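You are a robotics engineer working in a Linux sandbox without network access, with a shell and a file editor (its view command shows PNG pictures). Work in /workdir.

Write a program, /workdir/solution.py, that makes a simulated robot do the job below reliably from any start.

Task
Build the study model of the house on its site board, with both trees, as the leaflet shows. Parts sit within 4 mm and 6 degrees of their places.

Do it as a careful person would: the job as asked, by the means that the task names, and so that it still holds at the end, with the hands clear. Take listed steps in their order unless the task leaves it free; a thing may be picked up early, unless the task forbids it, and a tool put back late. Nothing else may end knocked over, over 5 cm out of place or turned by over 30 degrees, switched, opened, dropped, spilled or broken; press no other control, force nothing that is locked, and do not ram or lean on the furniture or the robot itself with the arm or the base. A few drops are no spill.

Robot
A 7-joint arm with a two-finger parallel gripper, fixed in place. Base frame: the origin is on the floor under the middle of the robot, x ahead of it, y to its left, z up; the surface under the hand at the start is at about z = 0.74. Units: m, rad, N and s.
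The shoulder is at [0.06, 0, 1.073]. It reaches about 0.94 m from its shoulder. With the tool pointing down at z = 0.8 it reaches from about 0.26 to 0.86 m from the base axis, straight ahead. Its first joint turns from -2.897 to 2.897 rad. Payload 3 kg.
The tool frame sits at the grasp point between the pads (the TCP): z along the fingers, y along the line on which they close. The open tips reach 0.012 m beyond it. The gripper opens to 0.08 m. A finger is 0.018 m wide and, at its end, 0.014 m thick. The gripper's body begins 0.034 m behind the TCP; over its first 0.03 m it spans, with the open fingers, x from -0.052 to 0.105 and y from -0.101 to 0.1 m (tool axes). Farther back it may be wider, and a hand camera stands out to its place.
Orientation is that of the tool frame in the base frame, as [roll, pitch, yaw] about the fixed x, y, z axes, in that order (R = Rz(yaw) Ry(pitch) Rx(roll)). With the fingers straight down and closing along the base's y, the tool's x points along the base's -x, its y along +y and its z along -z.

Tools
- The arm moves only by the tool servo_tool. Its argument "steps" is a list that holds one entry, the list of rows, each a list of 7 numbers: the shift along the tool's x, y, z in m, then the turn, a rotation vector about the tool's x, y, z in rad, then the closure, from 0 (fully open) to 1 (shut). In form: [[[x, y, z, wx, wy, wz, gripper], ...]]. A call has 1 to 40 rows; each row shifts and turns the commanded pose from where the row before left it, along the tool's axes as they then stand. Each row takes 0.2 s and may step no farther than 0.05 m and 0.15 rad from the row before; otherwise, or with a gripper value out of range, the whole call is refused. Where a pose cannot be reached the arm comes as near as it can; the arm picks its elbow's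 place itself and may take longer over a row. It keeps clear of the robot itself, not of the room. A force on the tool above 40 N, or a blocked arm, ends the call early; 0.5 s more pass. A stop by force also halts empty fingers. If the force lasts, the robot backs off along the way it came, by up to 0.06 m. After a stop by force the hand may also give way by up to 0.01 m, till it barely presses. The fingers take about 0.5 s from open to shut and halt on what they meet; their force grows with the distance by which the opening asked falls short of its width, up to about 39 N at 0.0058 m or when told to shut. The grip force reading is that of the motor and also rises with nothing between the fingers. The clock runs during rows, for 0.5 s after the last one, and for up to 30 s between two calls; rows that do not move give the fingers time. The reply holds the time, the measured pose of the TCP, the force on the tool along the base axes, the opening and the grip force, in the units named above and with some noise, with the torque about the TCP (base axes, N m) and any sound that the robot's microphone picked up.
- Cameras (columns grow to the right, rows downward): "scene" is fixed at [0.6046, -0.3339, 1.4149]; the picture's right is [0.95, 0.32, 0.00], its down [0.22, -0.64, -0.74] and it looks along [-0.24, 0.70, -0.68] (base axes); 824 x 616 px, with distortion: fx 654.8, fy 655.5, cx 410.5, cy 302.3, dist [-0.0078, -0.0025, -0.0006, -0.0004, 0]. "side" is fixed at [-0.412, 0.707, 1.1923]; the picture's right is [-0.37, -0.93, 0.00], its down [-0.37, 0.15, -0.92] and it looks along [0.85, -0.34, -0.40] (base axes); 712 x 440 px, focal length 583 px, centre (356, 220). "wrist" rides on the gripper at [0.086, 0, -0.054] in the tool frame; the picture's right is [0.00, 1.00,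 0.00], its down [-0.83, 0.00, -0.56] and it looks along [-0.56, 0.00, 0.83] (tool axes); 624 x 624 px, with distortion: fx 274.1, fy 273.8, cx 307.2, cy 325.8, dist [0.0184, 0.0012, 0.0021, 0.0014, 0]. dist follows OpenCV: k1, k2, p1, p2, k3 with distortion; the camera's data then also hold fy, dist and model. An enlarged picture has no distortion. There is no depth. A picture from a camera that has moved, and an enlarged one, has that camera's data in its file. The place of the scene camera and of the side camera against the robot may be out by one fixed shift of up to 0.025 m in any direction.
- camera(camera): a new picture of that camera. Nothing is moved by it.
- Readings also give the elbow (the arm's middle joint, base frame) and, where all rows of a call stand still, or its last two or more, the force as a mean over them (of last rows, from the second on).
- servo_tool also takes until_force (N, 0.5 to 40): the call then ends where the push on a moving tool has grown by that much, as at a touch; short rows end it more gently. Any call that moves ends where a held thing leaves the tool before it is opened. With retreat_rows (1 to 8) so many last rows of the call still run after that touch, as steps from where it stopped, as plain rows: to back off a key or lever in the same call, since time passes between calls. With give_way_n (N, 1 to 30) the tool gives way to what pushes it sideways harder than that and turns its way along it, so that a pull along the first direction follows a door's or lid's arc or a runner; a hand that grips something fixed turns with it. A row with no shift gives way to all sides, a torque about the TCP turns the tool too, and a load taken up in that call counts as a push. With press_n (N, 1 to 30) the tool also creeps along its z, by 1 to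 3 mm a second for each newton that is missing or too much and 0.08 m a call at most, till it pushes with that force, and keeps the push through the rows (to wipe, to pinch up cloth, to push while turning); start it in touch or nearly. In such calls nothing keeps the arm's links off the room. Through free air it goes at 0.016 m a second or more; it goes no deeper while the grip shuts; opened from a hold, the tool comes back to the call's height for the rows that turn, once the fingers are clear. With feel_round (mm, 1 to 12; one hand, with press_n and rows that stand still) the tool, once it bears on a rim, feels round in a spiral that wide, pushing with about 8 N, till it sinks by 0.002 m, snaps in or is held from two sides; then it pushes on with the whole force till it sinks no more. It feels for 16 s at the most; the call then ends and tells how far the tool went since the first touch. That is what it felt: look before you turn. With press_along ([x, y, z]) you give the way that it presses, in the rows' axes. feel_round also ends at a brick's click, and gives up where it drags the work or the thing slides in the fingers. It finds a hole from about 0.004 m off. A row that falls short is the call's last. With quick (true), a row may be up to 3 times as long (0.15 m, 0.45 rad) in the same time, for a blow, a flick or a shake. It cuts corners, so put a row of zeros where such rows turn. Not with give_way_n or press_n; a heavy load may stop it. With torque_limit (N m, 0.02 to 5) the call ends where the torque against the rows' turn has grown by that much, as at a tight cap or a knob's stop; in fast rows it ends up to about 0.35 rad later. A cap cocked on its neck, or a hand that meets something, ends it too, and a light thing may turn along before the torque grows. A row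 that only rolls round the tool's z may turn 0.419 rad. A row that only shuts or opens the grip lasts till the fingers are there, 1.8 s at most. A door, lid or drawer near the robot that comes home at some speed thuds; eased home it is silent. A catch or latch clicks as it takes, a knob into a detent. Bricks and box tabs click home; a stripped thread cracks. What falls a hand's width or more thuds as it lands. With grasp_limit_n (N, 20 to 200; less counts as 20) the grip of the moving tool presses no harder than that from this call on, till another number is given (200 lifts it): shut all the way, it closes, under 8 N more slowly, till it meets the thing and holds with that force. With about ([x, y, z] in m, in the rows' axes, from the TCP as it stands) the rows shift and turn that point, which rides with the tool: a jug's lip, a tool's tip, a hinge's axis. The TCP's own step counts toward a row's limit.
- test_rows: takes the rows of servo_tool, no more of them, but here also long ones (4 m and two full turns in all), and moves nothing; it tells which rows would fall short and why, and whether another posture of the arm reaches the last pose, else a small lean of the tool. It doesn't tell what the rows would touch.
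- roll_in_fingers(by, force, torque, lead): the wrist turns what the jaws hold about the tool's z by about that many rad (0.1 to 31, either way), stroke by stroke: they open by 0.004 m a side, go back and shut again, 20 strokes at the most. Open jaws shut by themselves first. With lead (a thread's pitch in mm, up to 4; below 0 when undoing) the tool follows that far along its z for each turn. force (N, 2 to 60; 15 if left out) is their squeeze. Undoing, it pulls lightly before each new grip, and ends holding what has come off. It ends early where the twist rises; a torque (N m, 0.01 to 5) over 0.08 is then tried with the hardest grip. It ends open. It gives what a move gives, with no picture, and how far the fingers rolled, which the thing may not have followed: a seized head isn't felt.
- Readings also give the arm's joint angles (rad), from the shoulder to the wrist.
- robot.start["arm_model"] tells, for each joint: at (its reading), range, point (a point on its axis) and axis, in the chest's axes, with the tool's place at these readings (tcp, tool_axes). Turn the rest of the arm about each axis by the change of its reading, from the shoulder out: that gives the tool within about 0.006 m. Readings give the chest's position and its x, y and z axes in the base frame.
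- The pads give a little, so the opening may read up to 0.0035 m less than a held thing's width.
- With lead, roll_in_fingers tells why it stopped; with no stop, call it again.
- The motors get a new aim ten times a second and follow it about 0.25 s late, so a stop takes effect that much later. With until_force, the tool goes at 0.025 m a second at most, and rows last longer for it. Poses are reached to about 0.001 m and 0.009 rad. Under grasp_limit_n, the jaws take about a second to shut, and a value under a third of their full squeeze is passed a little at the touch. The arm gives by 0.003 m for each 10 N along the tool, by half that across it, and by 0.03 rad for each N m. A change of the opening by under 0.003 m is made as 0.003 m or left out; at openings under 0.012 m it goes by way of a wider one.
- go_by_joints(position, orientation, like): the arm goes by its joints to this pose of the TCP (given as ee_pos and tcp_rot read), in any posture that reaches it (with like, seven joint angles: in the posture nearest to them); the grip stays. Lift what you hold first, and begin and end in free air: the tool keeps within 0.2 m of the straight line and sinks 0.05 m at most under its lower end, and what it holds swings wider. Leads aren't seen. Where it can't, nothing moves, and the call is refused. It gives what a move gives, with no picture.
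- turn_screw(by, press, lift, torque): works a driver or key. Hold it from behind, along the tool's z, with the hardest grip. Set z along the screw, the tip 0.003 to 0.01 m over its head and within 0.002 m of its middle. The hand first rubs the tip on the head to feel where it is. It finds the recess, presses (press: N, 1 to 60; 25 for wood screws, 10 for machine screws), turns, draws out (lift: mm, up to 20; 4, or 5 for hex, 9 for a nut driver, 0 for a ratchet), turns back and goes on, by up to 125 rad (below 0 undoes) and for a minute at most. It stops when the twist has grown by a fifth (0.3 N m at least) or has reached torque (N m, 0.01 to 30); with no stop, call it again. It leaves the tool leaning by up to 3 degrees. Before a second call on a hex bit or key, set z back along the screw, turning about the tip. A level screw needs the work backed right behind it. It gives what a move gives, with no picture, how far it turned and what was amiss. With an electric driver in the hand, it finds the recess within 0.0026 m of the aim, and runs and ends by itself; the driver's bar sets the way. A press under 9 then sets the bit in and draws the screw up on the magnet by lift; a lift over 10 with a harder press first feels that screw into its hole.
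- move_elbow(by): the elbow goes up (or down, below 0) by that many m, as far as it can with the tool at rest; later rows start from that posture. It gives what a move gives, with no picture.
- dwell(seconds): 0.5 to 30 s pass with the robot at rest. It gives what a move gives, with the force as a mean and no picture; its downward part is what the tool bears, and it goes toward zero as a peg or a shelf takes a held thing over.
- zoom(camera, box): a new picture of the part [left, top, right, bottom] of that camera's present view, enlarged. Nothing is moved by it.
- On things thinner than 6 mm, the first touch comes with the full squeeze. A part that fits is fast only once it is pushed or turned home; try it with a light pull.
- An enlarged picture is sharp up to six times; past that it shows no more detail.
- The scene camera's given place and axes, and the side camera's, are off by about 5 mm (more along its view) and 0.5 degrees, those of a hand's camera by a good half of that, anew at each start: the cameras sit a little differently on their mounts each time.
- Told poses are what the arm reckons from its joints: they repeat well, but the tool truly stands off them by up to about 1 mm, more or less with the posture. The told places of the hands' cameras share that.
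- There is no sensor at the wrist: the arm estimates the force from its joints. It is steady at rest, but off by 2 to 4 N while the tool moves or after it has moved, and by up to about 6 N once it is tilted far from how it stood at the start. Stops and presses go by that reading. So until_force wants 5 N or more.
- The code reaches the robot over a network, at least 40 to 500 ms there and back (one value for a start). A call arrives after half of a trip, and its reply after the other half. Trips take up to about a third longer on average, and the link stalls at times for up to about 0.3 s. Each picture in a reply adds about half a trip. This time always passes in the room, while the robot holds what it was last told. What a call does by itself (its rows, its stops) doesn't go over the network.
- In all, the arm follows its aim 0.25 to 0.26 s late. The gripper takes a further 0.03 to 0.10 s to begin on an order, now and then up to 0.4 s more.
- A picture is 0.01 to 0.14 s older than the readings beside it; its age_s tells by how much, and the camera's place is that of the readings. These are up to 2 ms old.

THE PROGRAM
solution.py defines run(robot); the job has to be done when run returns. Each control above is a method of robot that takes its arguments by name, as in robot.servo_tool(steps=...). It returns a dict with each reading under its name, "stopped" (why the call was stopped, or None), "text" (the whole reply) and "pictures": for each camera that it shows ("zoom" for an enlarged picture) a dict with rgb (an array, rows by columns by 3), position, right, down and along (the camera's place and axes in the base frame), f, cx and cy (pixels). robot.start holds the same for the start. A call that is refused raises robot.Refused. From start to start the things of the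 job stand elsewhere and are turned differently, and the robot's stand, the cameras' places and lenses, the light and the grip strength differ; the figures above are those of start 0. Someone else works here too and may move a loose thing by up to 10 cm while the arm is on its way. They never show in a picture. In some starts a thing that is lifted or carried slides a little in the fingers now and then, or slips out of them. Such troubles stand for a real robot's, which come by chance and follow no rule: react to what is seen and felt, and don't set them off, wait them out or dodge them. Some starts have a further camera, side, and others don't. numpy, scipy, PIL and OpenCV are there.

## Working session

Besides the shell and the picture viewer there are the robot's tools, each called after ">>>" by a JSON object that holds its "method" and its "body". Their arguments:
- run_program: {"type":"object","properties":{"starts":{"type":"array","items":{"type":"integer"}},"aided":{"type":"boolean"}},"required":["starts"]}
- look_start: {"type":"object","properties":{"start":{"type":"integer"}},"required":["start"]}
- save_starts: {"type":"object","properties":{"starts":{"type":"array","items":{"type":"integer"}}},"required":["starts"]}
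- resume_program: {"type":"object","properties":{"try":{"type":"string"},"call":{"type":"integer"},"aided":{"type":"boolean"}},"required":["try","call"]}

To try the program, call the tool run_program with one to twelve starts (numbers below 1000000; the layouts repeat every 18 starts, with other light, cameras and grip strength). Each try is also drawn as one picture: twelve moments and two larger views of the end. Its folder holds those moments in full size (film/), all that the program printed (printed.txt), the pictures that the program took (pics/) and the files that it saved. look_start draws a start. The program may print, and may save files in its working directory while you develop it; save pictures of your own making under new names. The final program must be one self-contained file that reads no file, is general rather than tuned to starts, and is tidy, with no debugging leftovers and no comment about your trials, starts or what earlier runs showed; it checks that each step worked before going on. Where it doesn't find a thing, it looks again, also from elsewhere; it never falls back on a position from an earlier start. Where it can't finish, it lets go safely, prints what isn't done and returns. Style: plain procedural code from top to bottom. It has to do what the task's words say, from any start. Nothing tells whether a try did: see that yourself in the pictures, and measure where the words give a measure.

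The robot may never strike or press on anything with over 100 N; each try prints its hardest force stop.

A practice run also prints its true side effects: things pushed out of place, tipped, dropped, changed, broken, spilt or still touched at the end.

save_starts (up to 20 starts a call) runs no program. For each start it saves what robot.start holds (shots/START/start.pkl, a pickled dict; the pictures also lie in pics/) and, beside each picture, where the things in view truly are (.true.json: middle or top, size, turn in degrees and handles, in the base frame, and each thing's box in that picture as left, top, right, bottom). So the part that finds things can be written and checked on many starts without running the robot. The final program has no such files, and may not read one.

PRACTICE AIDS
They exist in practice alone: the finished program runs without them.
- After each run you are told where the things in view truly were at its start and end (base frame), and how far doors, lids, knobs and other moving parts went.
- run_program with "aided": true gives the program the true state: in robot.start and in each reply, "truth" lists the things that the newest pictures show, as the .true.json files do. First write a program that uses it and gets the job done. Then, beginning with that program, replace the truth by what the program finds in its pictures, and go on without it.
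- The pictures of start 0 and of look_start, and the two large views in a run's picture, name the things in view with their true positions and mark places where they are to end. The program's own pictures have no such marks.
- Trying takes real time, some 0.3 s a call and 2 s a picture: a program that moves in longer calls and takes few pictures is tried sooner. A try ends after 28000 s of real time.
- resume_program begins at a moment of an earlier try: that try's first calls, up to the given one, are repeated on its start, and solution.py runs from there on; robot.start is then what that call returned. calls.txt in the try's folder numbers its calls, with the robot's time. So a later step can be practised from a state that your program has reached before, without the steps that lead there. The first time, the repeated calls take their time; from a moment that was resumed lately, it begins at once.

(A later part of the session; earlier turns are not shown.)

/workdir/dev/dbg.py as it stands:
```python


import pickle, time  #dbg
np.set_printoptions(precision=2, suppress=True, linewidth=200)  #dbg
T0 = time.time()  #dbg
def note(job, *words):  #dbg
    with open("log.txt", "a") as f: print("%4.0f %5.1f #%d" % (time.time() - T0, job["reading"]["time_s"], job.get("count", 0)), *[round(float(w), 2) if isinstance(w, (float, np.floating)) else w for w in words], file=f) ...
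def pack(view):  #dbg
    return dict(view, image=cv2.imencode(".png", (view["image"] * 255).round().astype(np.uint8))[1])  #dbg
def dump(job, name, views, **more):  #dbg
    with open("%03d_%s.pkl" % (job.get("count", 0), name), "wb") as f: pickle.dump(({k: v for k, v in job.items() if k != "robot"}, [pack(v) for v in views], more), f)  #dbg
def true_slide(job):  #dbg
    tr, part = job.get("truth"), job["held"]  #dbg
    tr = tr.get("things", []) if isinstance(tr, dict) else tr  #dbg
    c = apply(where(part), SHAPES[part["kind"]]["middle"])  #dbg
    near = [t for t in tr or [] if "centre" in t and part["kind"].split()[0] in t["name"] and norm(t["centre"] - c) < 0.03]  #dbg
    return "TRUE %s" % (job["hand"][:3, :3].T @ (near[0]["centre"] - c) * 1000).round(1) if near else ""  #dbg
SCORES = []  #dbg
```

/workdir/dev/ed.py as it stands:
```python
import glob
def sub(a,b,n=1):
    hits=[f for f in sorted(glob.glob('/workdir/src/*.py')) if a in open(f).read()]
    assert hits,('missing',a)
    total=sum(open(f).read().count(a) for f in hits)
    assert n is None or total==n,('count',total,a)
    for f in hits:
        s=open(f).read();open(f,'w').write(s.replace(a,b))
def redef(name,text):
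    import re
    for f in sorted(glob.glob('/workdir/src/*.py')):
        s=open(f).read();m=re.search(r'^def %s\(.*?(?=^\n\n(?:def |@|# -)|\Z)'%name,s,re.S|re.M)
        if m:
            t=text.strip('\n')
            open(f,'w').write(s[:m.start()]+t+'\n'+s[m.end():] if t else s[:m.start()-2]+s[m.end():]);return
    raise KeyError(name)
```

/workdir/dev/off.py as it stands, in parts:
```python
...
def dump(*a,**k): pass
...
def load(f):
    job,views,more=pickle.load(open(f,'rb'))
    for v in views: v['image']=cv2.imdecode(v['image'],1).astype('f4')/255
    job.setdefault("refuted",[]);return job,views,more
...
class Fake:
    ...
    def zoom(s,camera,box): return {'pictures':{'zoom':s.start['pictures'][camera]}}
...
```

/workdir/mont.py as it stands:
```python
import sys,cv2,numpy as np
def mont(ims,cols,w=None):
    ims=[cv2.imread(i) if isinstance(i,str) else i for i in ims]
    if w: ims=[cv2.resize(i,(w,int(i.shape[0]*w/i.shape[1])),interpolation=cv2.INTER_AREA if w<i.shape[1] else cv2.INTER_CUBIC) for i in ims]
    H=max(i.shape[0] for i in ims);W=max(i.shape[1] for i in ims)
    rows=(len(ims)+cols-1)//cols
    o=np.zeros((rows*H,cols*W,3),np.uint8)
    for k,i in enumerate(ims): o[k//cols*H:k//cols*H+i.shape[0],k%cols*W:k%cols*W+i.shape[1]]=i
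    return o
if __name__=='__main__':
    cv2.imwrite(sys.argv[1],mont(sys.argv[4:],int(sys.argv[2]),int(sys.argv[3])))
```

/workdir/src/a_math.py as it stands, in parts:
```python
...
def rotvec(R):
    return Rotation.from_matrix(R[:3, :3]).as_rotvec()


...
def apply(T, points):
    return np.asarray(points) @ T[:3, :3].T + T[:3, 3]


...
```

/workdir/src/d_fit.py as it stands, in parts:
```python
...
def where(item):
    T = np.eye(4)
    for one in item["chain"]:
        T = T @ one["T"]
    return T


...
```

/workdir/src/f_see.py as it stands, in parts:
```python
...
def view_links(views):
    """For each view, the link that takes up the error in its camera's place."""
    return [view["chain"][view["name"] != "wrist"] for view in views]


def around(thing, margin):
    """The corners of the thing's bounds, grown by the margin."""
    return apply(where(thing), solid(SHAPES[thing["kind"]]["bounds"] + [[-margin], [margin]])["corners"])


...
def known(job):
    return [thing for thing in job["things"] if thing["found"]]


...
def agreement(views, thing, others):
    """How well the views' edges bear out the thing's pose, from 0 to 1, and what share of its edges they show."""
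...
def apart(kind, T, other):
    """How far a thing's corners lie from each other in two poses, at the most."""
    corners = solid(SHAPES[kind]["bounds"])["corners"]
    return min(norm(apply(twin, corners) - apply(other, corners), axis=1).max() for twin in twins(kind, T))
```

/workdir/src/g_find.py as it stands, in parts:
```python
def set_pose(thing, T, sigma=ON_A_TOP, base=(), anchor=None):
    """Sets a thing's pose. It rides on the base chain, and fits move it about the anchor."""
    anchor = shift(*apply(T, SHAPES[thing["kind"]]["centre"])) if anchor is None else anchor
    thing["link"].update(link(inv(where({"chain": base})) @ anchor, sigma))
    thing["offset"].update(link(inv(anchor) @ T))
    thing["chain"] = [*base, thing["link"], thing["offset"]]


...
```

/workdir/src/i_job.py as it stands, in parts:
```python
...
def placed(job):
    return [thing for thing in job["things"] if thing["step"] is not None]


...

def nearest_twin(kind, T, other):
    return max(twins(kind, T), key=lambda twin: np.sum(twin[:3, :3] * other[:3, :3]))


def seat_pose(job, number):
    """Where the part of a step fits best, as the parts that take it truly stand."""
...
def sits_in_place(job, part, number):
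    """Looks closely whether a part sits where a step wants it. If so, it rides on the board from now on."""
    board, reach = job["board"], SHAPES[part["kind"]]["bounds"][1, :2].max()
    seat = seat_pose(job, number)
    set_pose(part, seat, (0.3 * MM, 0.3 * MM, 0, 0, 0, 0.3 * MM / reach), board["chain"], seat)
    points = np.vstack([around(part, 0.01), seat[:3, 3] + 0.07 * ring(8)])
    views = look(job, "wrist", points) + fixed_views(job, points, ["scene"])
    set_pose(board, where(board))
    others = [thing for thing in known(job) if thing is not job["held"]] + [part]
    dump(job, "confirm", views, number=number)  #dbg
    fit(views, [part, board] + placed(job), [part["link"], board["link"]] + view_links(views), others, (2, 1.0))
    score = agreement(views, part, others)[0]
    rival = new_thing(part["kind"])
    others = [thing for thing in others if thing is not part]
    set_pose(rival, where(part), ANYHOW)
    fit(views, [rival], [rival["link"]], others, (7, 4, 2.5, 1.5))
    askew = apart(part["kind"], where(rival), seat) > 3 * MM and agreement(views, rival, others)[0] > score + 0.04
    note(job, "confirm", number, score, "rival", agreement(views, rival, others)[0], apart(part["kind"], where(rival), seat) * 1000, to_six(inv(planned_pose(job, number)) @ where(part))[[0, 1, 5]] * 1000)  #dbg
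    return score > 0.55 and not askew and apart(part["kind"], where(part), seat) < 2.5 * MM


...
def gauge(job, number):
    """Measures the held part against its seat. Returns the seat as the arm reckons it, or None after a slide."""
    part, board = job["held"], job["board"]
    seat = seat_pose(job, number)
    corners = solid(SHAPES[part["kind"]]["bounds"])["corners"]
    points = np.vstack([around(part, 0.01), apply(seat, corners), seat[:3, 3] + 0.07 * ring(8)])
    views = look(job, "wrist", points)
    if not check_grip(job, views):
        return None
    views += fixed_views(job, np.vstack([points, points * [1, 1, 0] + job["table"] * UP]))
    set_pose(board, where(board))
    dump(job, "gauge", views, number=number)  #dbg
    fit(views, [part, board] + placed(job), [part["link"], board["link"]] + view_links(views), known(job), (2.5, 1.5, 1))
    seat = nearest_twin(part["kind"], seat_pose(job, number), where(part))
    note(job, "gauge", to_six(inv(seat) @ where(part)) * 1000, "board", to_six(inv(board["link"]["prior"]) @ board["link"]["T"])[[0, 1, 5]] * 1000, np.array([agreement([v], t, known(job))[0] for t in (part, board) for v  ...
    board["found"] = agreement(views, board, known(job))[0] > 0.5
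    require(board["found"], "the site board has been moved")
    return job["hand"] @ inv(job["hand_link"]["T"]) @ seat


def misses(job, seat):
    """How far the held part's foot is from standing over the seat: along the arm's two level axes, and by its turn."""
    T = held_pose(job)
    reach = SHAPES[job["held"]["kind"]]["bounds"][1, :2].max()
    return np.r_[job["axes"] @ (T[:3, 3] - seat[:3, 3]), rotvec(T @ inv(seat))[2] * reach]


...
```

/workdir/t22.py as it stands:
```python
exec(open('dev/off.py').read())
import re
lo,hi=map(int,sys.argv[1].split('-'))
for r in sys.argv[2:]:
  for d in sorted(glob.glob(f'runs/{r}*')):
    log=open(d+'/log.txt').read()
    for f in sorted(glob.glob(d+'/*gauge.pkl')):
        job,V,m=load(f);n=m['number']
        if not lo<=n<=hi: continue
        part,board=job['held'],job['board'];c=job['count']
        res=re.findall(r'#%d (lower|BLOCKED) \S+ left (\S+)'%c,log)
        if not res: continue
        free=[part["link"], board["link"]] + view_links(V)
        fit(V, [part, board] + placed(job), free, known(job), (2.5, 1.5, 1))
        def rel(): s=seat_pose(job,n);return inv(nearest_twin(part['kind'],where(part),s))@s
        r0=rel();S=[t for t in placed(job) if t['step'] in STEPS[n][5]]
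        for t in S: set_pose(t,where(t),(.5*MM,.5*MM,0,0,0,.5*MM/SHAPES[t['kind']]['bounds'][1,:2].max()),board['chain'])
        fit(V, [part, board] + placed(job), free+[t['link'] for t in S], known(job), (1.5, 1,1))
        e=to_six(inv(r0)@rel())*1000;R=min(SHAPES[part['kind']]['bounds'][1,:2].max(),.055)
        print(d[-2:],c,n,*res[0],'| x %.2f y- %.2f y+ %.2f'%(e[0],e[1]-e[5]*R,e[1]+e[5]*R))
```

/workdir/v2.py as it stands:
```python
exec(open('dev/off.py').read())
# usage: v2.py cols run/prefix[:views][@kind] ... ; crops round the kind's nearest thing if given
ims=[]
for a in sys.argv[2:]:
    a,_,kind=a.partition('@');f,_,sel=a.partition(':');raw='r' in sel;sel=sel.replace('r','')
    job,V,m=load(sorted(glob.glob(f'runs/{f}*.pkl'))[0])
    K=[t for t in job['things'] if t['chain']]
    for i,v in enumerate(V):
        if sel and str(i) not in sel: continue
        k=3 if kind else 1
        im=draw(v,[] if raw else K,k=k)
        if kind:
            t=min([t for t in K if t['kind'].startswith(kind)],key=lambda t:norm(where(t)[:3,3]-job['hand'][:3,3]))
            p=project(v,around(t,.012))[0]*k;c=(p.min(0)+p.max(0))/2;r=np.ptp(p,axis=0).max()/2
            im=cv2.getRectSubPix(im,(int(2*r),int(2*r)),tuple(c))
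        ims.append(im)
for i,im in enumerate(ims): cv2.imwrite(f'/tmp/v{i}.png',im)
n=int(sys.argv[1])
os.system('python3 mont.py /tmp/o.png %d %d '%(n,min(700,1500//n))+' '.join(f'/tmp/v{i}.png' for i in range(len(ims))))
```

```bash
cd /workdir && python3 t22.py 8-11 026 | paste - - ; python3 t22.py 14-14 026 | paste - -; sed -i "s/set_pose(t,where(t),(.5\*MM,.5\*MM,0,0,0,.5\*MM\/SHAPES\[t\['kind'\]\]\['bounds'\]\[1,:2\].max()),board\['chain'\])/set_pose(t,where(t),(.7*MM,.7*MM,.2*MM,.01,.01,.5*MM\/SHAPES[t['kind']]['bounds'][1,:2].max()),board['chain'])/" t22.py; python3 t22.py 12-13 026 | paste - -
```

```text
39 141 8 lower 0.13 | x -0.00 y- 0.10 y+ 0.14	39 152 9 lower -0.07 | x 0.01 y- 0.08 y+ -0.15
39 163 10 lower -0.07 | x 0.07 y- 0.07 y+ 0.03	39 174 11 lower -0.14 | x -0.01 y- 0.13 y+ -0.01
43 261 8 lower -0.65 | x -0.05 y- -0.20 y+ 0.04	43 272 9 lower -0.35 | x 0.13 y- 0.17 y+ 0.13
43 283 10 lower -0.16 | x 0.04 y- -0.07 y+ -0.08	43 294 11 lower -0.31 | x 0.12 y- -0.21 y+ -0.22
44 136 8 lower 0.28 | x -0.14 y- -0.06 y+ 0.10	44 147 9 lower -0.17 | x -0.02 y- 0.08 y+ 0.07
44 158 10 lower 0.45 | x 0.02 y- 0.06 y+ -0.01	44 169 11 lower 0.24 | x 0.10 y- 0.19 y+ 0.12
45 157 8 lower 0.21 | x -0.09 y- -0.09 y+ -0.06	45 172 9 lower -0.19 | x -0.21 y- -0.52 y+ 0.42
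45 183 10 lower 0.1 | x 0.03 y- -0.02 y+ -0.02	45 194 11 lower 0.45 | x -0.01 y- 0.02 y+ 0.00
39 254 14 lower -0.19 | x 0.15 y- 0.33 y+ 0.10	43 359 14 lower -0.43 | x 0.26 y- 0.40 y+ 0.26
44 207 14 lower -0.11 | x -0.44 y- -0.00 y+ 0.13	45 250 14 lower 0.24 | x -0.25 y- -0.19 y+ -0.19
39 185 12 BLOCKED 4.66 | x 0.04 y- 0.13 y+ -0.05	39 192 12 BLOCKED 1.75 | x 0.06 y- 0.23 y+ 0.02
39 195 12 BLOCKED 3.01 | x 0.22 y- 0.58 y+ 0.05	39 198 12 BLOCKED 2.97 | x 0.13 y- 0.18 y+ 0.07
39 201 12 BLOCKED 3.05 | x 0.11 y- 0.35 y+ 0.20	39 209 12 BLOCKED 5.16 | x -0.28 y- 0.30 y+ 0.39
39 218 12 BLOCKED 1.63 | x -0.24 y- 0.29 y+ 0.27	39 232 12 lower -0.18 | x -0.28 y- 0.25 y+ 0.23
39 243 13 lower -0.46 | x 0.38 y- -0.11 y+ 0.09	43 323 12 lower -0.09 | x 0.13 y- 0.25 y+ 0.16
43 338 13 BLOCKED 4.94 | x 0.11 y- 0.31 y+ 0.27	43 345 13 BLOCKED 3.3 | x 0.31 y- 0.34 y+ 0.11
43 348 13 lower -0.37 | x 0.40 y- 0.37 y+ 0.10	44 180 12 lower 0.15 | x -0.02 y- 0.08 y+ -0.02
44 196 13 lower 0.3 | x -0.15 y- 0.06 y+ 0.01	45 205 12 lower 0.23 | x -0.11 y- -0.15 y+ -0.07
45 216 13 BLOCKED 4.8 | x 0.03 y- -0.28 y+ -0.33	45 223 13 BLOCKED 5.21 | x -0.21 y- -0.57 y+ -0.47
45 226 13 BLOCKED 4.17 | x -0.23 y- -0.47 y+ -0.32	45 229 13 BLOCKED 4.79 | x -0.05 y- -0.73 y+ -0.42
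45 232 13 BLOCKED 4.38 | x 0.09 y- -0.87 y+ -0.50	45 235 13 lower -0.31 | x -0.02 y- -0.92 y+ -0.52
```

```bash
cd /workdir && cat > /tmp/e.py <<'EOF'
exec(open('/workdir/dev/ed.py').read())
sub('''    dump(job, "gauge", views, number=number)  #dbg
    fit(views, [part, board] + placed(job), [part["link"], board["link"]] + view_links(views), known(job), (2.5, 1.5, 1))
''','''    dump(job, "gauge", views, number=number)  #dbg
    free = [part["link"], board["link"]] + view_links(views)
    for support in placed(job):
        if support["step"] in STEPS[number][5]:
            sway = 0.006 * STEPS[support["step"]][3] * MM
            set_pose(support, where(support), (sway, sway, 0, 0, 0, sway / reach_of(support["kind"])), board["chain"])
            free.append(support["link"])
    fit(views, [part, board] + placed(job), free, known(job), (2.5, 1.5, 1, 1))
''')
sub('''def nearest_twin(''','''def reach_of(kind):
    return SHAPES[kind]["bounds"][1, :2].max()


def nearest_twin(''')
sub('''    board, reach = job["board"], SHAPES[part["kind"]]["bounds"][1, :2].max()
    seat = seat_pose(job, number)
    set_pose(part, seat, (0.3 * MM, 0.3 * MM, 0, 0, 0, 0.3 * MM / reach), board["chain"], seat)
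''','''    board, kind, seat = job["board"], part["kind"], seat_pose(job, number)
    set_pose(part, seat, (0.3 * MM, 0.3 * MM, 0, 0, 0, 0.3 * MM / reach_of(kind)), board["chain"], seat)
''')
sub('''    askew = apart(part["kind"], where(rival), seat) > 3 * MM and agreement(views, rival, others)[0] > score + 0.04
''','''    askew = ((around(rival, 0) - around(part, 0))[:, 2].max() > 3.2 * MM or apart(kind, where(rival), seat) > 8 * MM)
    askew = askew and agreement(views, rival, others)[0] > score + 0.04
''')
sub('''    reach = SHAPES[job["held"]["kind"]]["bounds"][1, :2].max()
    return np.r_[job["axes"] @ (T[:3, 3] - seat[:3, 3]), rotvec(T @ inv(seat))[2] * reach]''','''    return np.r_[job["axes"] @ (T[:3, 3] - seat[:3, 3]), rotvec(T @ inv(seat))[2] * reach_of(job["held"]["kind"])]''')
sub('''    reach = SHAPES[job["held"]["kind"]]["bounds"][1, :2].max()
''','''    reach = reach_of(job["held"]["kind"])
''')
EOF
python3 /tmp/e.py; ./lg 026_start42 | sed -n '46,75p' | cut -c1-200; ls runs/026_start41/pics | head -20 | tr '\n' ' '; ls runs/026_start42/film; python3 mont.py /tmp/o.png 3 500 runs/026_start41/pics/00[1-9]_zoom.png $(ls runs/026_start42/film/*.png | sed -n '10,11p')
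```

```text
#33 === step 0 blue wall 3
#33 NO HOLD blue wall (2, 4514) 176 0
#33 hold blue wall 405 1 25.8 at [-0. -10.79 28.66] w 48.0 pick [0.55 -0.16 0. -0.52] put [0.57 -1.46 -0. 1.05]
#33 ASIDE blue wall
#36 follow blue wall 0.99 [0.43 0.11 0.78 -1.7 -2.14 1.6 ]
#36 closed 47.0 40.6 [2.0, -1.5, 0.9] [-0.03 -0.18 -0.53 2.4 -3.28 -1.94]
#36 hold blue wall 1 7 20.34 at [0. -11.26 28.43] w 48.0 pick [0.55 -0.16 0.01 -0.52] put [0.57 -1.46 -0. 1.04]
#37 grip [0.98 0.98 0.98] [0.36 -0.08 -0.26 -4.04 -2.21 2.89] best [0.44 -0.32 -2.84] TRUE [0.2 -0.3 -0.3]
#37 lower 3.86 left -0.14 3.9:-0.3,-0.1,3.5 F-1 4.9:-0.2,-0.2,4.0 F2 5.9:-0.2,-0.2,4.0 F3
#38 follow blue wall 0.99 [0.12 -0.09 -0.07 0.18 0.04 0.18]
#38 === step 0 blue wall 4
#38 NO HOLD blue wall (2, 3617) 0 0
#38 hold blue wall 1 1 14.46 at [-21.86 -0. 0.98] w 12.0 pick [0.55 0.09 -0. -0.79] put [0.65 1.7 -0. 0.79]
#38 ASIDE blue wall
#41 follow blue wall 0.89 [0.72 -0.01 0.25 0.52 -1.11 0.48]
#41 closed 11.2 41.6 [1.2, -0.8, 0.2] [-0.32 0.19 -0.29 -0.42 0.33 -0.81]
#41 hold blue wall 1 3 10.9 at [-21.83 -0. 0.55] w 12.0 pick [0.55 0.09 -0. -0.78] put [0.65 1.7 -0. 0.79]
#42 grip [0.97 0.98 0.98] [0.15 0.01 0.17 0.21 -0.33 -1.38] best [0.42 0.18 -12.13] TRUE [-0.1 0.2 -0.9]
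#42 lower 4.55 left -0.75 4.0:0.3,0.1,3.6 F-1 5.3:0.4,-0.1,4.8 F1 6.5:0.3,-0.1,5.3 F2
#43 follow blue wall 0.99 [0.01 -0.1 0.29 -3.97 0.91 0.02]
#43 === step 0 blue wall 5
#43 HOME [-1.04 1.24 1.98 2.42 -1.05 1.57 0.22] [0.59 -0.35 0.04 2.52 0.01 0.97 -0.61]
#43 hold blue wall 127 21 7.59 at [-26.83 -0. 43.73] w 12.0 pick [0.65 1.77 0. -0.52] put [0.5 -1.64 0. 1.05]
#43 hold blue wall 74 1 7.24 at [-27.17 -0. 25.15] w 12.0 pick [0.65 1.74 0. -0.52] put [0.57 -1.44 -0. 1.05]
#43 ASIDE blue wall
#46 follow blue wall 0.99 [-0.2 -0.03 -0.1 0.91 -1.84 -0.56]
#46 closed 11.2 41.5 [0.6, -1.2, -0.5] [0.54 -0.04 -0.55 1.19 0.67 -1.78]
#46 hold blue wall 1 9 4.01 at [-27.38 -0. 25.89] w 12.0 pick [0.65 1.74 0. -0.52] put [0.57 -1.43 -0. 1.05]
#47 grip [0.99 0.98 0.99] [0.07 0.03 0.09 2.9 1.43 -4.14] best [0.04 0.08 4.21] TRUE [-0. -0. 0.3]
#47 STOP stopped in row 4: the arm was blocked (hand on something outside); the commanded pose is now the measured one [-0.0181, 0.5674, 0.7716] [1.8, 1.1, -0.9] 0.01
000_scene.json 000_scene.png 000_side.json 000_side.png 000_wrist.json 000_wrist.png 001_zoom.json 001_zoom.png 002_zoom.json 002_zoom.png 005_zoom.json 005_zoom.png 009_zoom.json 009_zoom.png 013_zoom.json 013_zoom.png 016_zoom.json 016_zoom.png 020_zoom.json 020_zoom.png 00_0s.png
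01_18s.png
02_33s.png
03_79s.png
04_96s.png
05_129s.png
06_147s.png
07_178s.png
08_198s.png
09_243s.png
10_278s.png
11_314s.png
```

View /tmp/o.png

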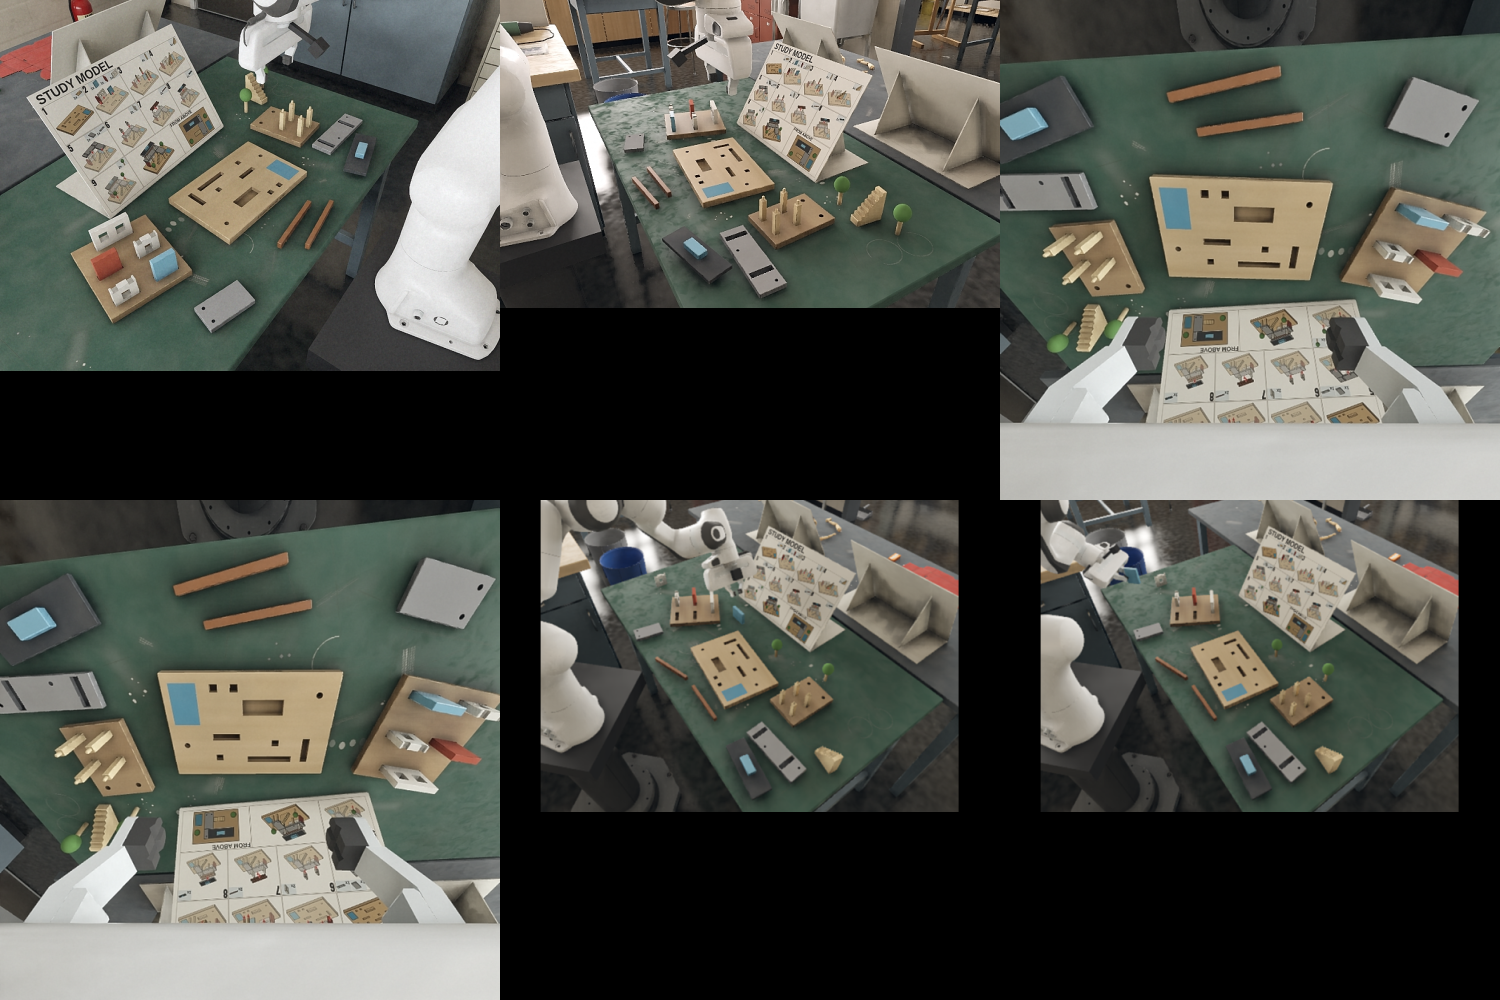

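```bash
cd /workdir && ./callof 026_start42 "STOP" | cut -c1-120; cat > solution.py <<'EOF'
import numpy as np
from scipy.spatial.transform import Rotation
def run(robot):
    s=robot.start;print(s["joint angles"],s["elbow"],s["arm_model"]["range"])
    for name in ("scene","side"):
        p=robot.camera(camera=name)["pictures"][name];d=np.array(s["ee_pos"])-p["position"];z=d@p["along"]
        u,v=p["cx"]+p["f"]*(d@p["right"])/z,p["cy"]+p["f"]*(d@p["down"])/z;r=p["f"]*.3/z;h,w=p["rgb"].shape[:2]
        robot.zoom(camera=name,box=[int(max(0,u-r)),int(max(0,v-r)),int(min(w,u+r)),int(min(h,v+r*.5))])
EOF
```

```text
026_start42 #22 STOP stopped in row 4: the held thin -> 46 81.6 s servo_tool;
026_start42 #47 STOP stopped in row 4: the arm was b -> 168 267.4 s servo_tool;
026_start42 #48 STOP stopped in row 1: the arm was b -> 175 276.7 s servo_tool;
026_start42 #49 STOP stopped in row 1: the arm was b -> 182 285.6 s servo_tool;
026_start42 #50 STOP stopped in row 3: the arm was b -> 190 295.5 s servo_tool;
026_start42 #51 STOP stopped in row 4: the arm was b -> 198 306.5 s servo_tool;
```

>>> {"method": "resume_program", "body": {"try": "026_start42", "call": 168}}

```text
start 42: the program ran to its end; ended at 268 s after 4 calls; force stops 0; side effects: am wall blue is still touched; picture: runs/029_start42/film.png
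truly, at the start (base frame, m): site board middle [0.456, 0.287, 0.749], turned -52.0 degrees; window wall middle [0.316, 0.574, 0.778], turned -74.0 degrees; red wall middle [0.237, 0.595, 0.778], turned -74.0 degrees; blue wall middle [0.194, 0.494, 0.778], turned -74.0 degrees; model column middle [0.635, 0.163, 0.782], turned -46.0 degrees; model column middle [0.669, 0.128, 0.782], turned -46.0 degrees; model column middle [0.674, 0.202, 0.782], turned -46.0 degrees; model column middle [0.709, 0.166, 0.782], turned -46.0 degrees; model staircase middle [0.77, 0.007, 0.778], turned -53.0 degrees; long floor slab middle [0.634, 0.011, 0.746], turned -41.0 degrees; terrace slab middle [0.112, 0.399, 0.746], turned -54.0 degrees; notched wall middle [0.261, 0.514, 0.772], turned -74.0 degrees; notched wall middle [0.17, 0.575, 0.772], turned -74.0 degrees; roof beam middle [0.258, 0.242, 0.748], turned -26.0 degrees; roof beam middle [0.401, 0.129, 0.748], turned -46.0 degrees; roof slab middle [0.569, -0.05, 0.757], turned -53.0 degrees
truly, at the end (base frame, m): site board middle [0.456, 0.287, 0.749], turned -52.0 degrees; window wall middle [0.316, 0.574, 0.778], turned -74.0 degrees; red wall middle [0.237, 0.595, 0.778], turned -74.0 degrees; blue wall middle [0.009, 0.567, 0.777], turned 0.0 degrees; model column middle [0.635, 0.163, 0.782], turned -46.0 degrees; model column middle [0.669, 0.128, 0.782], turned -46.0 degrees; model column middle [0.674, 0.202, 0.782], turned -46.0 degrees; model column middle [0.709, 0.166, 0.782], turned -46.0 degrees; model staircase middle [0.77, 0.007, 0.778], turned -53.0 degrees; long floor slab middle [0.634, 0.011, 0.746], turned -41.0 degrees; terrace slab middle [0.112, 0.399, 0.746], turned -54.0 degrees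; notched wall middle [0.05, 0.705, 0.766], turned 45.0 degrees; notched wall middle [0.17, 0.575, 0.772], turned -74.0 degrees; roof beam middle [0.258, 0.242, 0.748], turned -26.0 degrees; roof beam middle [0.401, 0.129, 0.748], turned -46.0 degrees; roof slab middle [0.569, -0.05, 0.757], turned -53.0 degrees
[1.861, 0.848, 0.124, 1.728, -1.045, 1.37, -0.489] [-0.0331, 0.2761, 1.221] [[-2.86234, 2.86234], [-1.72788, 1.72788], [-2.86234, 2.86234], [0.10472, 3.03687], [-2.86234, 2.86234], [-0.57596, 3.12414], [-3.64774, 2.07694]]
```

```bash
cd /workdir && python3 mont.py /tmp/o.png 2 700 runs/029_start42/pics/*zoom.png
```

```text
(no output)
```

View /tmp/o.png

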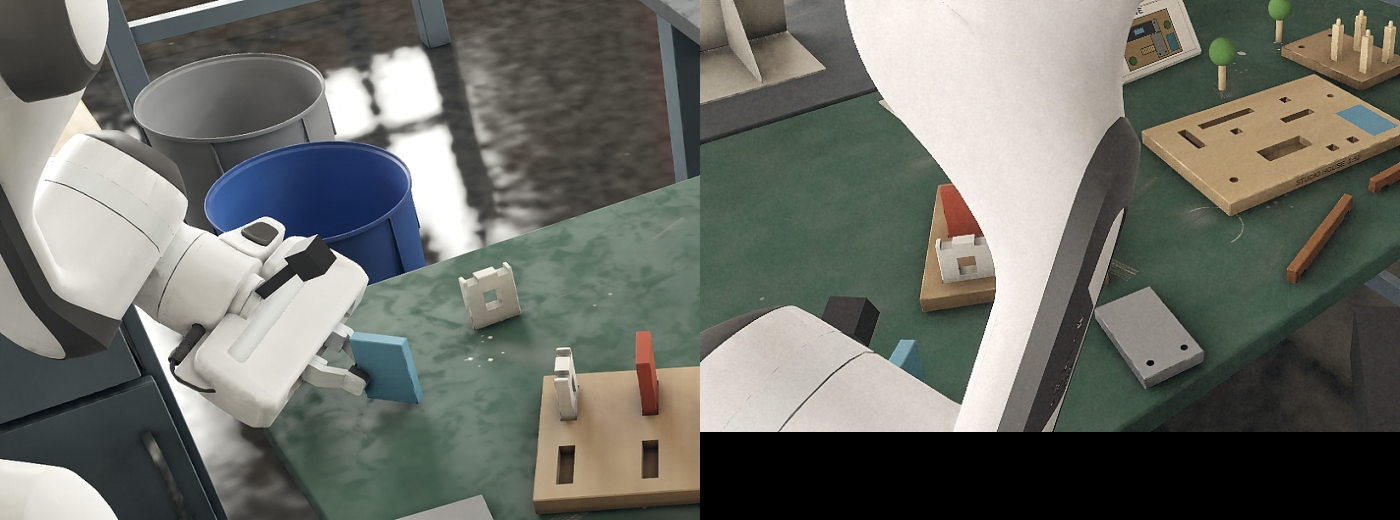

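```bash
cd /workdir && cat > solution.py <<'EOF'
import numpy as np
from scipy.spatial.transform import Rotation
def run(robot):
    R=Rotation.from_euler("xyz",robot.start["tcp_rot"]).as_matrix()
    def go(d,n=1,g=1):
        r=robot.servo_tool(steps=[[list(R.T@np.array(d)/n)+[0,0,0,g]]*n]);print(r["ee_pos"],r["contact_force"],r["wrist_torque"],r["stopped"]);return r
    go([0.02,0,.02],4);go([.05,0.02,0],4);go([0,0,-.018],6)
    for k in range(4):
        if go([0,0,-.002],2)["stopped"]: return
    go([0,0,0],1,.7)
    for k in range(7):
        r=go([0,0,-.002],2,.7)
        if r["stopped"] or r["contact_force"][2]>8: return
EOF
```

```text
(no output)
```

>>> {"method": "resume_program", "body": {"try": "026_start42", "call": 168}}

```text
start 42: the program ran to its end; ended at 282 s after 12 calls; force stops 0; side effects: none; picture: runs/030_start42/film.png
truly, at the start (base frame, m): site board middle [0.456, 0.287, 0.749], turned -52.0 degrees; window wall middle [0.316, 0.574, 0.778], turned -74.0 degrees; red wall middle [0.237, 0.595, 0.778], turned -74.0 degrees; blue wall middle [0.194, 0.494, 0.778], turned -74.0 degrees; model column middle [0.635, 0.163, 0.782], turned -46.0 degrees; model column middle [0.669, 0.128, 0.782], turned -46.0 degrees; model column middle [0.674, 0.202, 0.782], turned -46.0 degrees; model column middle [0.709, 0.166, 0.782], turned -46.0 degrees; model staircase middle [0.77, 0.007, 0.778], turned -53.0 degrees; long floor slab middle [0.634, 0.011, 0.746], turned -41.0 degrees; terrace slab middle [0.112, 0.399, 0.746], turned -54.0 degrees; notched wall middle [0.261, 0.514, 0.772], turned -74.0 degrees; notched wall middle [0.17, 0.575, 0.772], turned -74.0 degrees; roof beam middle [0.258, 0.242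, 0.748], turned -26.0 degrees; roof beam middle [0.401, 0.129, 0.748], turned -46.0 degrees; roof slab middle [0.569, -0.05, 0.757], turned -53.0 degrees
truly, at the end (base frame, m): site board middle [0.456, 0.287, 0.749], turned -52.0 degrees; window wall middle [0.316, 0.574, 0.778], turned -74.0 degrees; red wall middle [0.237, 0.595, 0.778], turned -74.0 degrees; blue wall middle [0.079, 0.588, 0.772], turned 0.0 degrees; model column middle [0.635, 0.163, 0.782], turned -46.0 degrees; model column middle [0.669, 0.128, 0.782], turned -46.0 degrees; model column middle [0.674, 0.202, 0.782], turned -46.0 degrees; model column middle [0.709, 0.166, 0.782], turned -46.0 degrees; model staircase middle [0.77, 0.007, 0.778], turned -53.0 degrees; long floor slab middle [0.634, 0.011, 0.746], turned -41.0 degrees; terrace slab middle [0.112, 0.399, 0.746], turned -54.0 degrees; notched wall middle [0.05, 0.705, 0.766], turned 45.0 degrees; notched wall middle [0.17, 0.575, 0.772], turned -74.0 degrees; roof beam middle [0.258, 0.242, 0.748], turned -26.0 degrees; roof beam middle [0.401, 0.129, 0.748], turned -46.0 degrees; roof slab middle [0.569, -0.05, 0.757], turned -53.0 degrees
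[0.0011, 0.5675, 0.7908] [1.0, 0.4, -2.2] [-0.14, 0.1, 0.02] None
[0.0518, 0.5874, 0.7915] [0.5, 0.5, -0.3] [-0.1, 0.05, -0.23] None
[0.0515, 0.5879, 0.7731] [0.4, 0.3, -0.4] [0.0, 0.13, -0.1] None
[0.0515, 0.5879, 0.7705] [1.9, -0.6, -0.9] [0.0, 0.14, -0.1] None
[0.0513, 0.5879, 0.769] [1.6, -0.1, -0.4] [-0.12, 0.13, -0.12] None
[0.0515, 0.5879, 0.7664] [1.9, 1.2, 0.2] [-0.06, 0.2, -0.11] None
[0.0514, 0.588, 0.766] [2.4, 0.9, 4.2] [-0.13, -0.06, -0.23] None
[0.0515, 0.5879, 0.7659] [1.9, 0.9, -0.4] [-0.08, 0.12, -0.14] None
[0.0509, 0.5883, 0.7628] [2.5, 0.1, -0.7] [0.01, 0.17, -0.13] None
[0.051, 0.5883, 0.7617] [1.9, -1.0, 3.1] [-0.06, 0.33, -0.03] None
[0.0511, 0.5885, 0.7612] [2.4, -1.7, 7.0] [-0.15, 0.54, 0.0] None
[0.0513, 0.5888, 0.7609] [3.2, -0.6, 10.3] [-0.22, 0.79, -0.02] None
```

```bash
cd /workdir && cat > /tmp/q.py <<'EOF'
exec(open('dev/off.py').read())
for f,k in (('026_start42/041_ready','blue'),('026_start42/046_ready','blue'),('024_start2/056_ready','red')):
    job,V,m=load(f'runs/{f}.pkl');print([t for t in job['truth'] if k in t['name']])
for f in sorted(glob.glob('runs/026_start43/1[6-9]*lost.pkl')):
    job,V,m=load(f);print(f,[(apply(inv(where(job['board'])),t['centre'])*1000,t['tilt'],t['yaw']) for t in job['truth'] if 'column' in t['name'] and t['tilt']>5])
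EOF
python3 /tmp/q.py; ./lg 026_start43 | grep -E "^#(163|177|183|189|19[5-9]|20[0-9]) " | uniq | cut -c1-170; python3 v2.py 3 026_start43/183_lost:034r
```

```text
[]
[{'name': 'blue wall', 'centre': [0.43, 0.535, 0.764], 'size': [0.048, 0.012, 0.064], 'yaw': 31.0, 'tilt': 90, 'foot_top_z': [0.74, 0.788]}]
[{'name': 'red wall', 'centre': [0.295, 0.385, 0.772], 'size': [0.048, 0.012, 0.064], 'yaw': 135.0, 'tilt': 180, 'foot_top_z': [0.74, 0.804]}]
runs/026_start43/163_lost.pkl [(array([  35.43, -126.6 ,    6.  ]), 90, 89.0)]
runs/026_start43/183_lost.pkl [(array([  35.57, -126.77,    6.  ]), 90, 89.0)]
runs/026_start43/189_lost.pkl [(array([  35.57, -126.77,    6.  ]), 90, 89.0)]
runs/026_start43/195_lost.pkl [(array([  35.57, -126.77,    6.  ]), 90, 89.0)]
#163 fit column [0.78, 0.74, 0.74] [0.98 0.98 0.6 ] [543.99 208.55 745.89] up [1. -0.02 -0. ]
#163 NO HOLD column (4, 823) 29 0
#163 hold column 1 1 0.59 at [0. 0. 61.52] w 12.0 pick [0.68 -0.48 -0. -0. ] put [0.55 -1.62 -0. 0. ]
#177 confirm 5 0.94 rival 0.95 1.17 [0.02 0.14 -21.72]
#177 === step 6 column 1
#177 NO HOLD column (4, 823) 29 0
#177 NO HOLD column (96, 823) 52 0
#177 SETBACK the hand finds no hold on the column
#177 === step 6 column 2
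#183 fit column [0.79, 0.75, 0.71] [0.83 0.83 0.83] [543.99 208.58 745.79] up [1. -0.01 -0. ]
#183 NO HOLD column (4, 881) 30 0
#183 NO HOLD column (96, 881) 53 0
#183 SETBACK the hand finds no hold on the column
#183 === step 6 column 3
#189 fit column [0.8, 0.74, 0.73] [0.83 0.83 0.83] [544.04 208.37 746.01] up [1. -0.02 -0. ]
#189 NO HOLD column (4, 837) 29 0
#189 NO HOLD column (96, 837) 52 0
#189 SETBACK the hand finds no hold on the column
#189 === step 6 column 4
#195 fit column [0.8, 0.74, 0.72] [0.83 0.83 0.83] [544. 208.5 745.87] up [0.02 1. -0. ]
#195 NO HOLD column (4, 823) 29 0
#195 hold column 53 1 10.56 at [0. 10. 53.07] w 12.0 pick [0.58 0.38 -0.02 0. ] put [0.66 1.48 -0. -0. ]
#195 ASIDE column
#198 follow column 0.99 [-0.67 0.59 0.65 -0.47 -1.5 -0.19]
#198 closed 11.0 41.9 [0.4, 1.1, 1.0] [0.42 -0.17 -0.24 1.43 0.47 -0.25]
#201 grip [0.99 0.99 0.46..] [-0.31 0.04 -0.04 1.81 0.62 -4.06] best [-0.31 -0.07 1.98] TRUE [-0.3 0.6 0.6]
#201 hold column 1 15 9.37 at [-0.11 10.17 52.34] w 12.0 pick [0.64 1.12 -0.02 -0. ] put [0.55 -1.55 -0.01 -0. ]
#202 grip [0.97 0.96 0.85] [-0.19 0.09 -0.05 11.64 1.95 -2.24] best [-0.18 -0.06 1.5 ] TRUE [0.2 -0.8 0.1]
#202 lower 3.99 left 0.19 4.0:0.2,0.0,3.8 F0 5.0:0.1,-0.1,3.8 F2 6.0:0.1,-0.2,3.8 F6
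#203 follow column 0.99 [-0.71 0.31 0.61 -0.43 -1.47 -0.01]
#203 === step 6 column 5
#203 hold column 5 19 7.08 at [0. 10.51 59.8 ] w 12.0 pick [0.55 -1.54 0. 0.92] put [0.59 -3.19 -0. -0.65]
#203 hold column 1 1 6.74 at [0. 10.08 59.15] w 12.0 pick [0.55 -1.54 0. 0.78] put [0.68 1.53 -0. -0.79]
#203 ASIDE column
#205 follow long slab 0.5 [1.32 0.1 0.06 0.08 1.21 7.75]
#205 REVIEW long slab 0.4 0.63
#205 follow long slab 0.5 [1.32 0.1 0.06 0.08 1.21 7.75]
#205 fit long slab [0.51, 0.51, 0.43] [0.95 0.6 ] [562.26 80.8 740. ] up [-0. -0. 1.]
#205 follow terrace slab 0.95 [1.1 1.03 0.49 -1.43 -0.96 1.9 ]
#206 follow column 0.98 [-0.19 0.22 0.3 -0.31 -0.04 0. ]
#206 closed 11.0 41.6 [-0.6, 1.5, -0.2] [0.25 -0.1 -0.81 -0.53 -1.66 -1.08]
#209 grip [0.98 0.98 0.54..] [0.37 -0.01 0.05 -2.02 0.72 -5.7 ] best [0.27 0.13 3.31] TRUE [-0.1 0. 0.6]
#209 hold column 1 15 2.66 at [0.1 10.73 59.82] w 12.0 pick [0.64 -2.06 0. 0.78] put [0.68 1.54 -0. -0.79]
```

View /tmp/o.png

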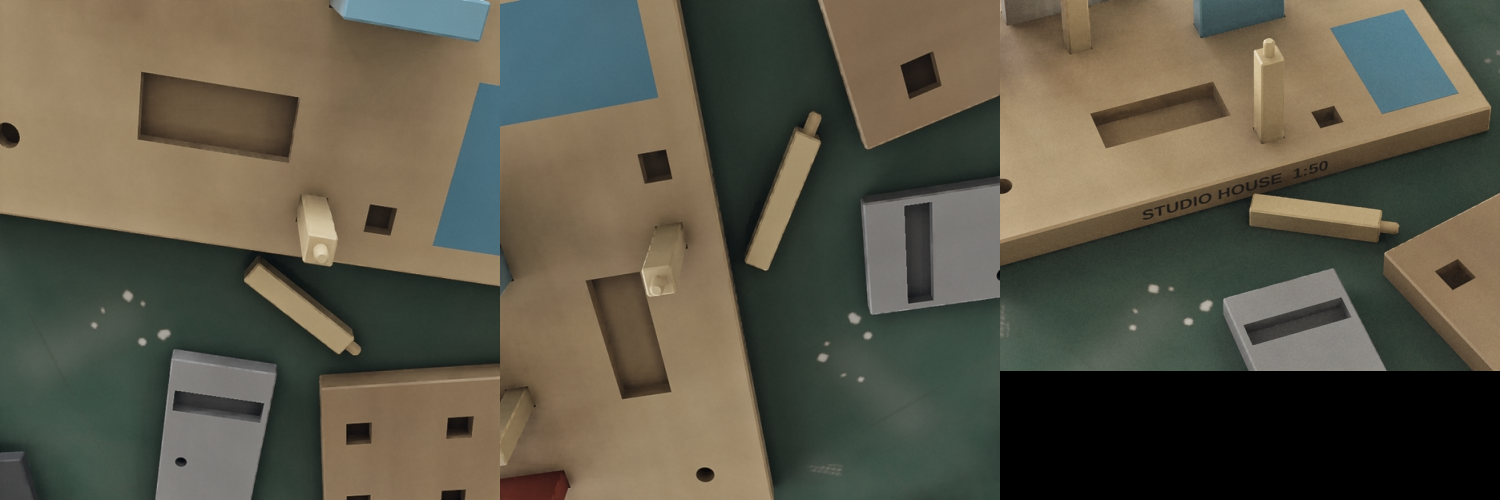

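```bash
cd /workdir && python3 v2.py 3 026_start42/036_ready:r 026_start42/046_ready:r 024_start2/051_ready:r; cat > /tmp/q.py <<'EOF'
import cv2,numpy as np
im=cv2.imread('/tmp/o.png').astype('f4');d=np.clip(128+12*(cv2.GaussianBlur(im,(0,0),1.5)-cv2.GaussianBlur(im,(0,0),12)).mean(2,keepdims=True),0,255)*np.ones(3)
cv2.imwrite('/tmp/o.png',cv2.resize(np.vstack([im,d]),None,fx=.85,fy=.85,interpolation=cv2.INTER_AREA))
EOF
python3 /tmp/q.py
```

```text
[ WARN:0@0.213] global loadsave.cpp:1063 imwrite_ Unsupported depth image for selected encoder is fallbacked to CV_8U.
```

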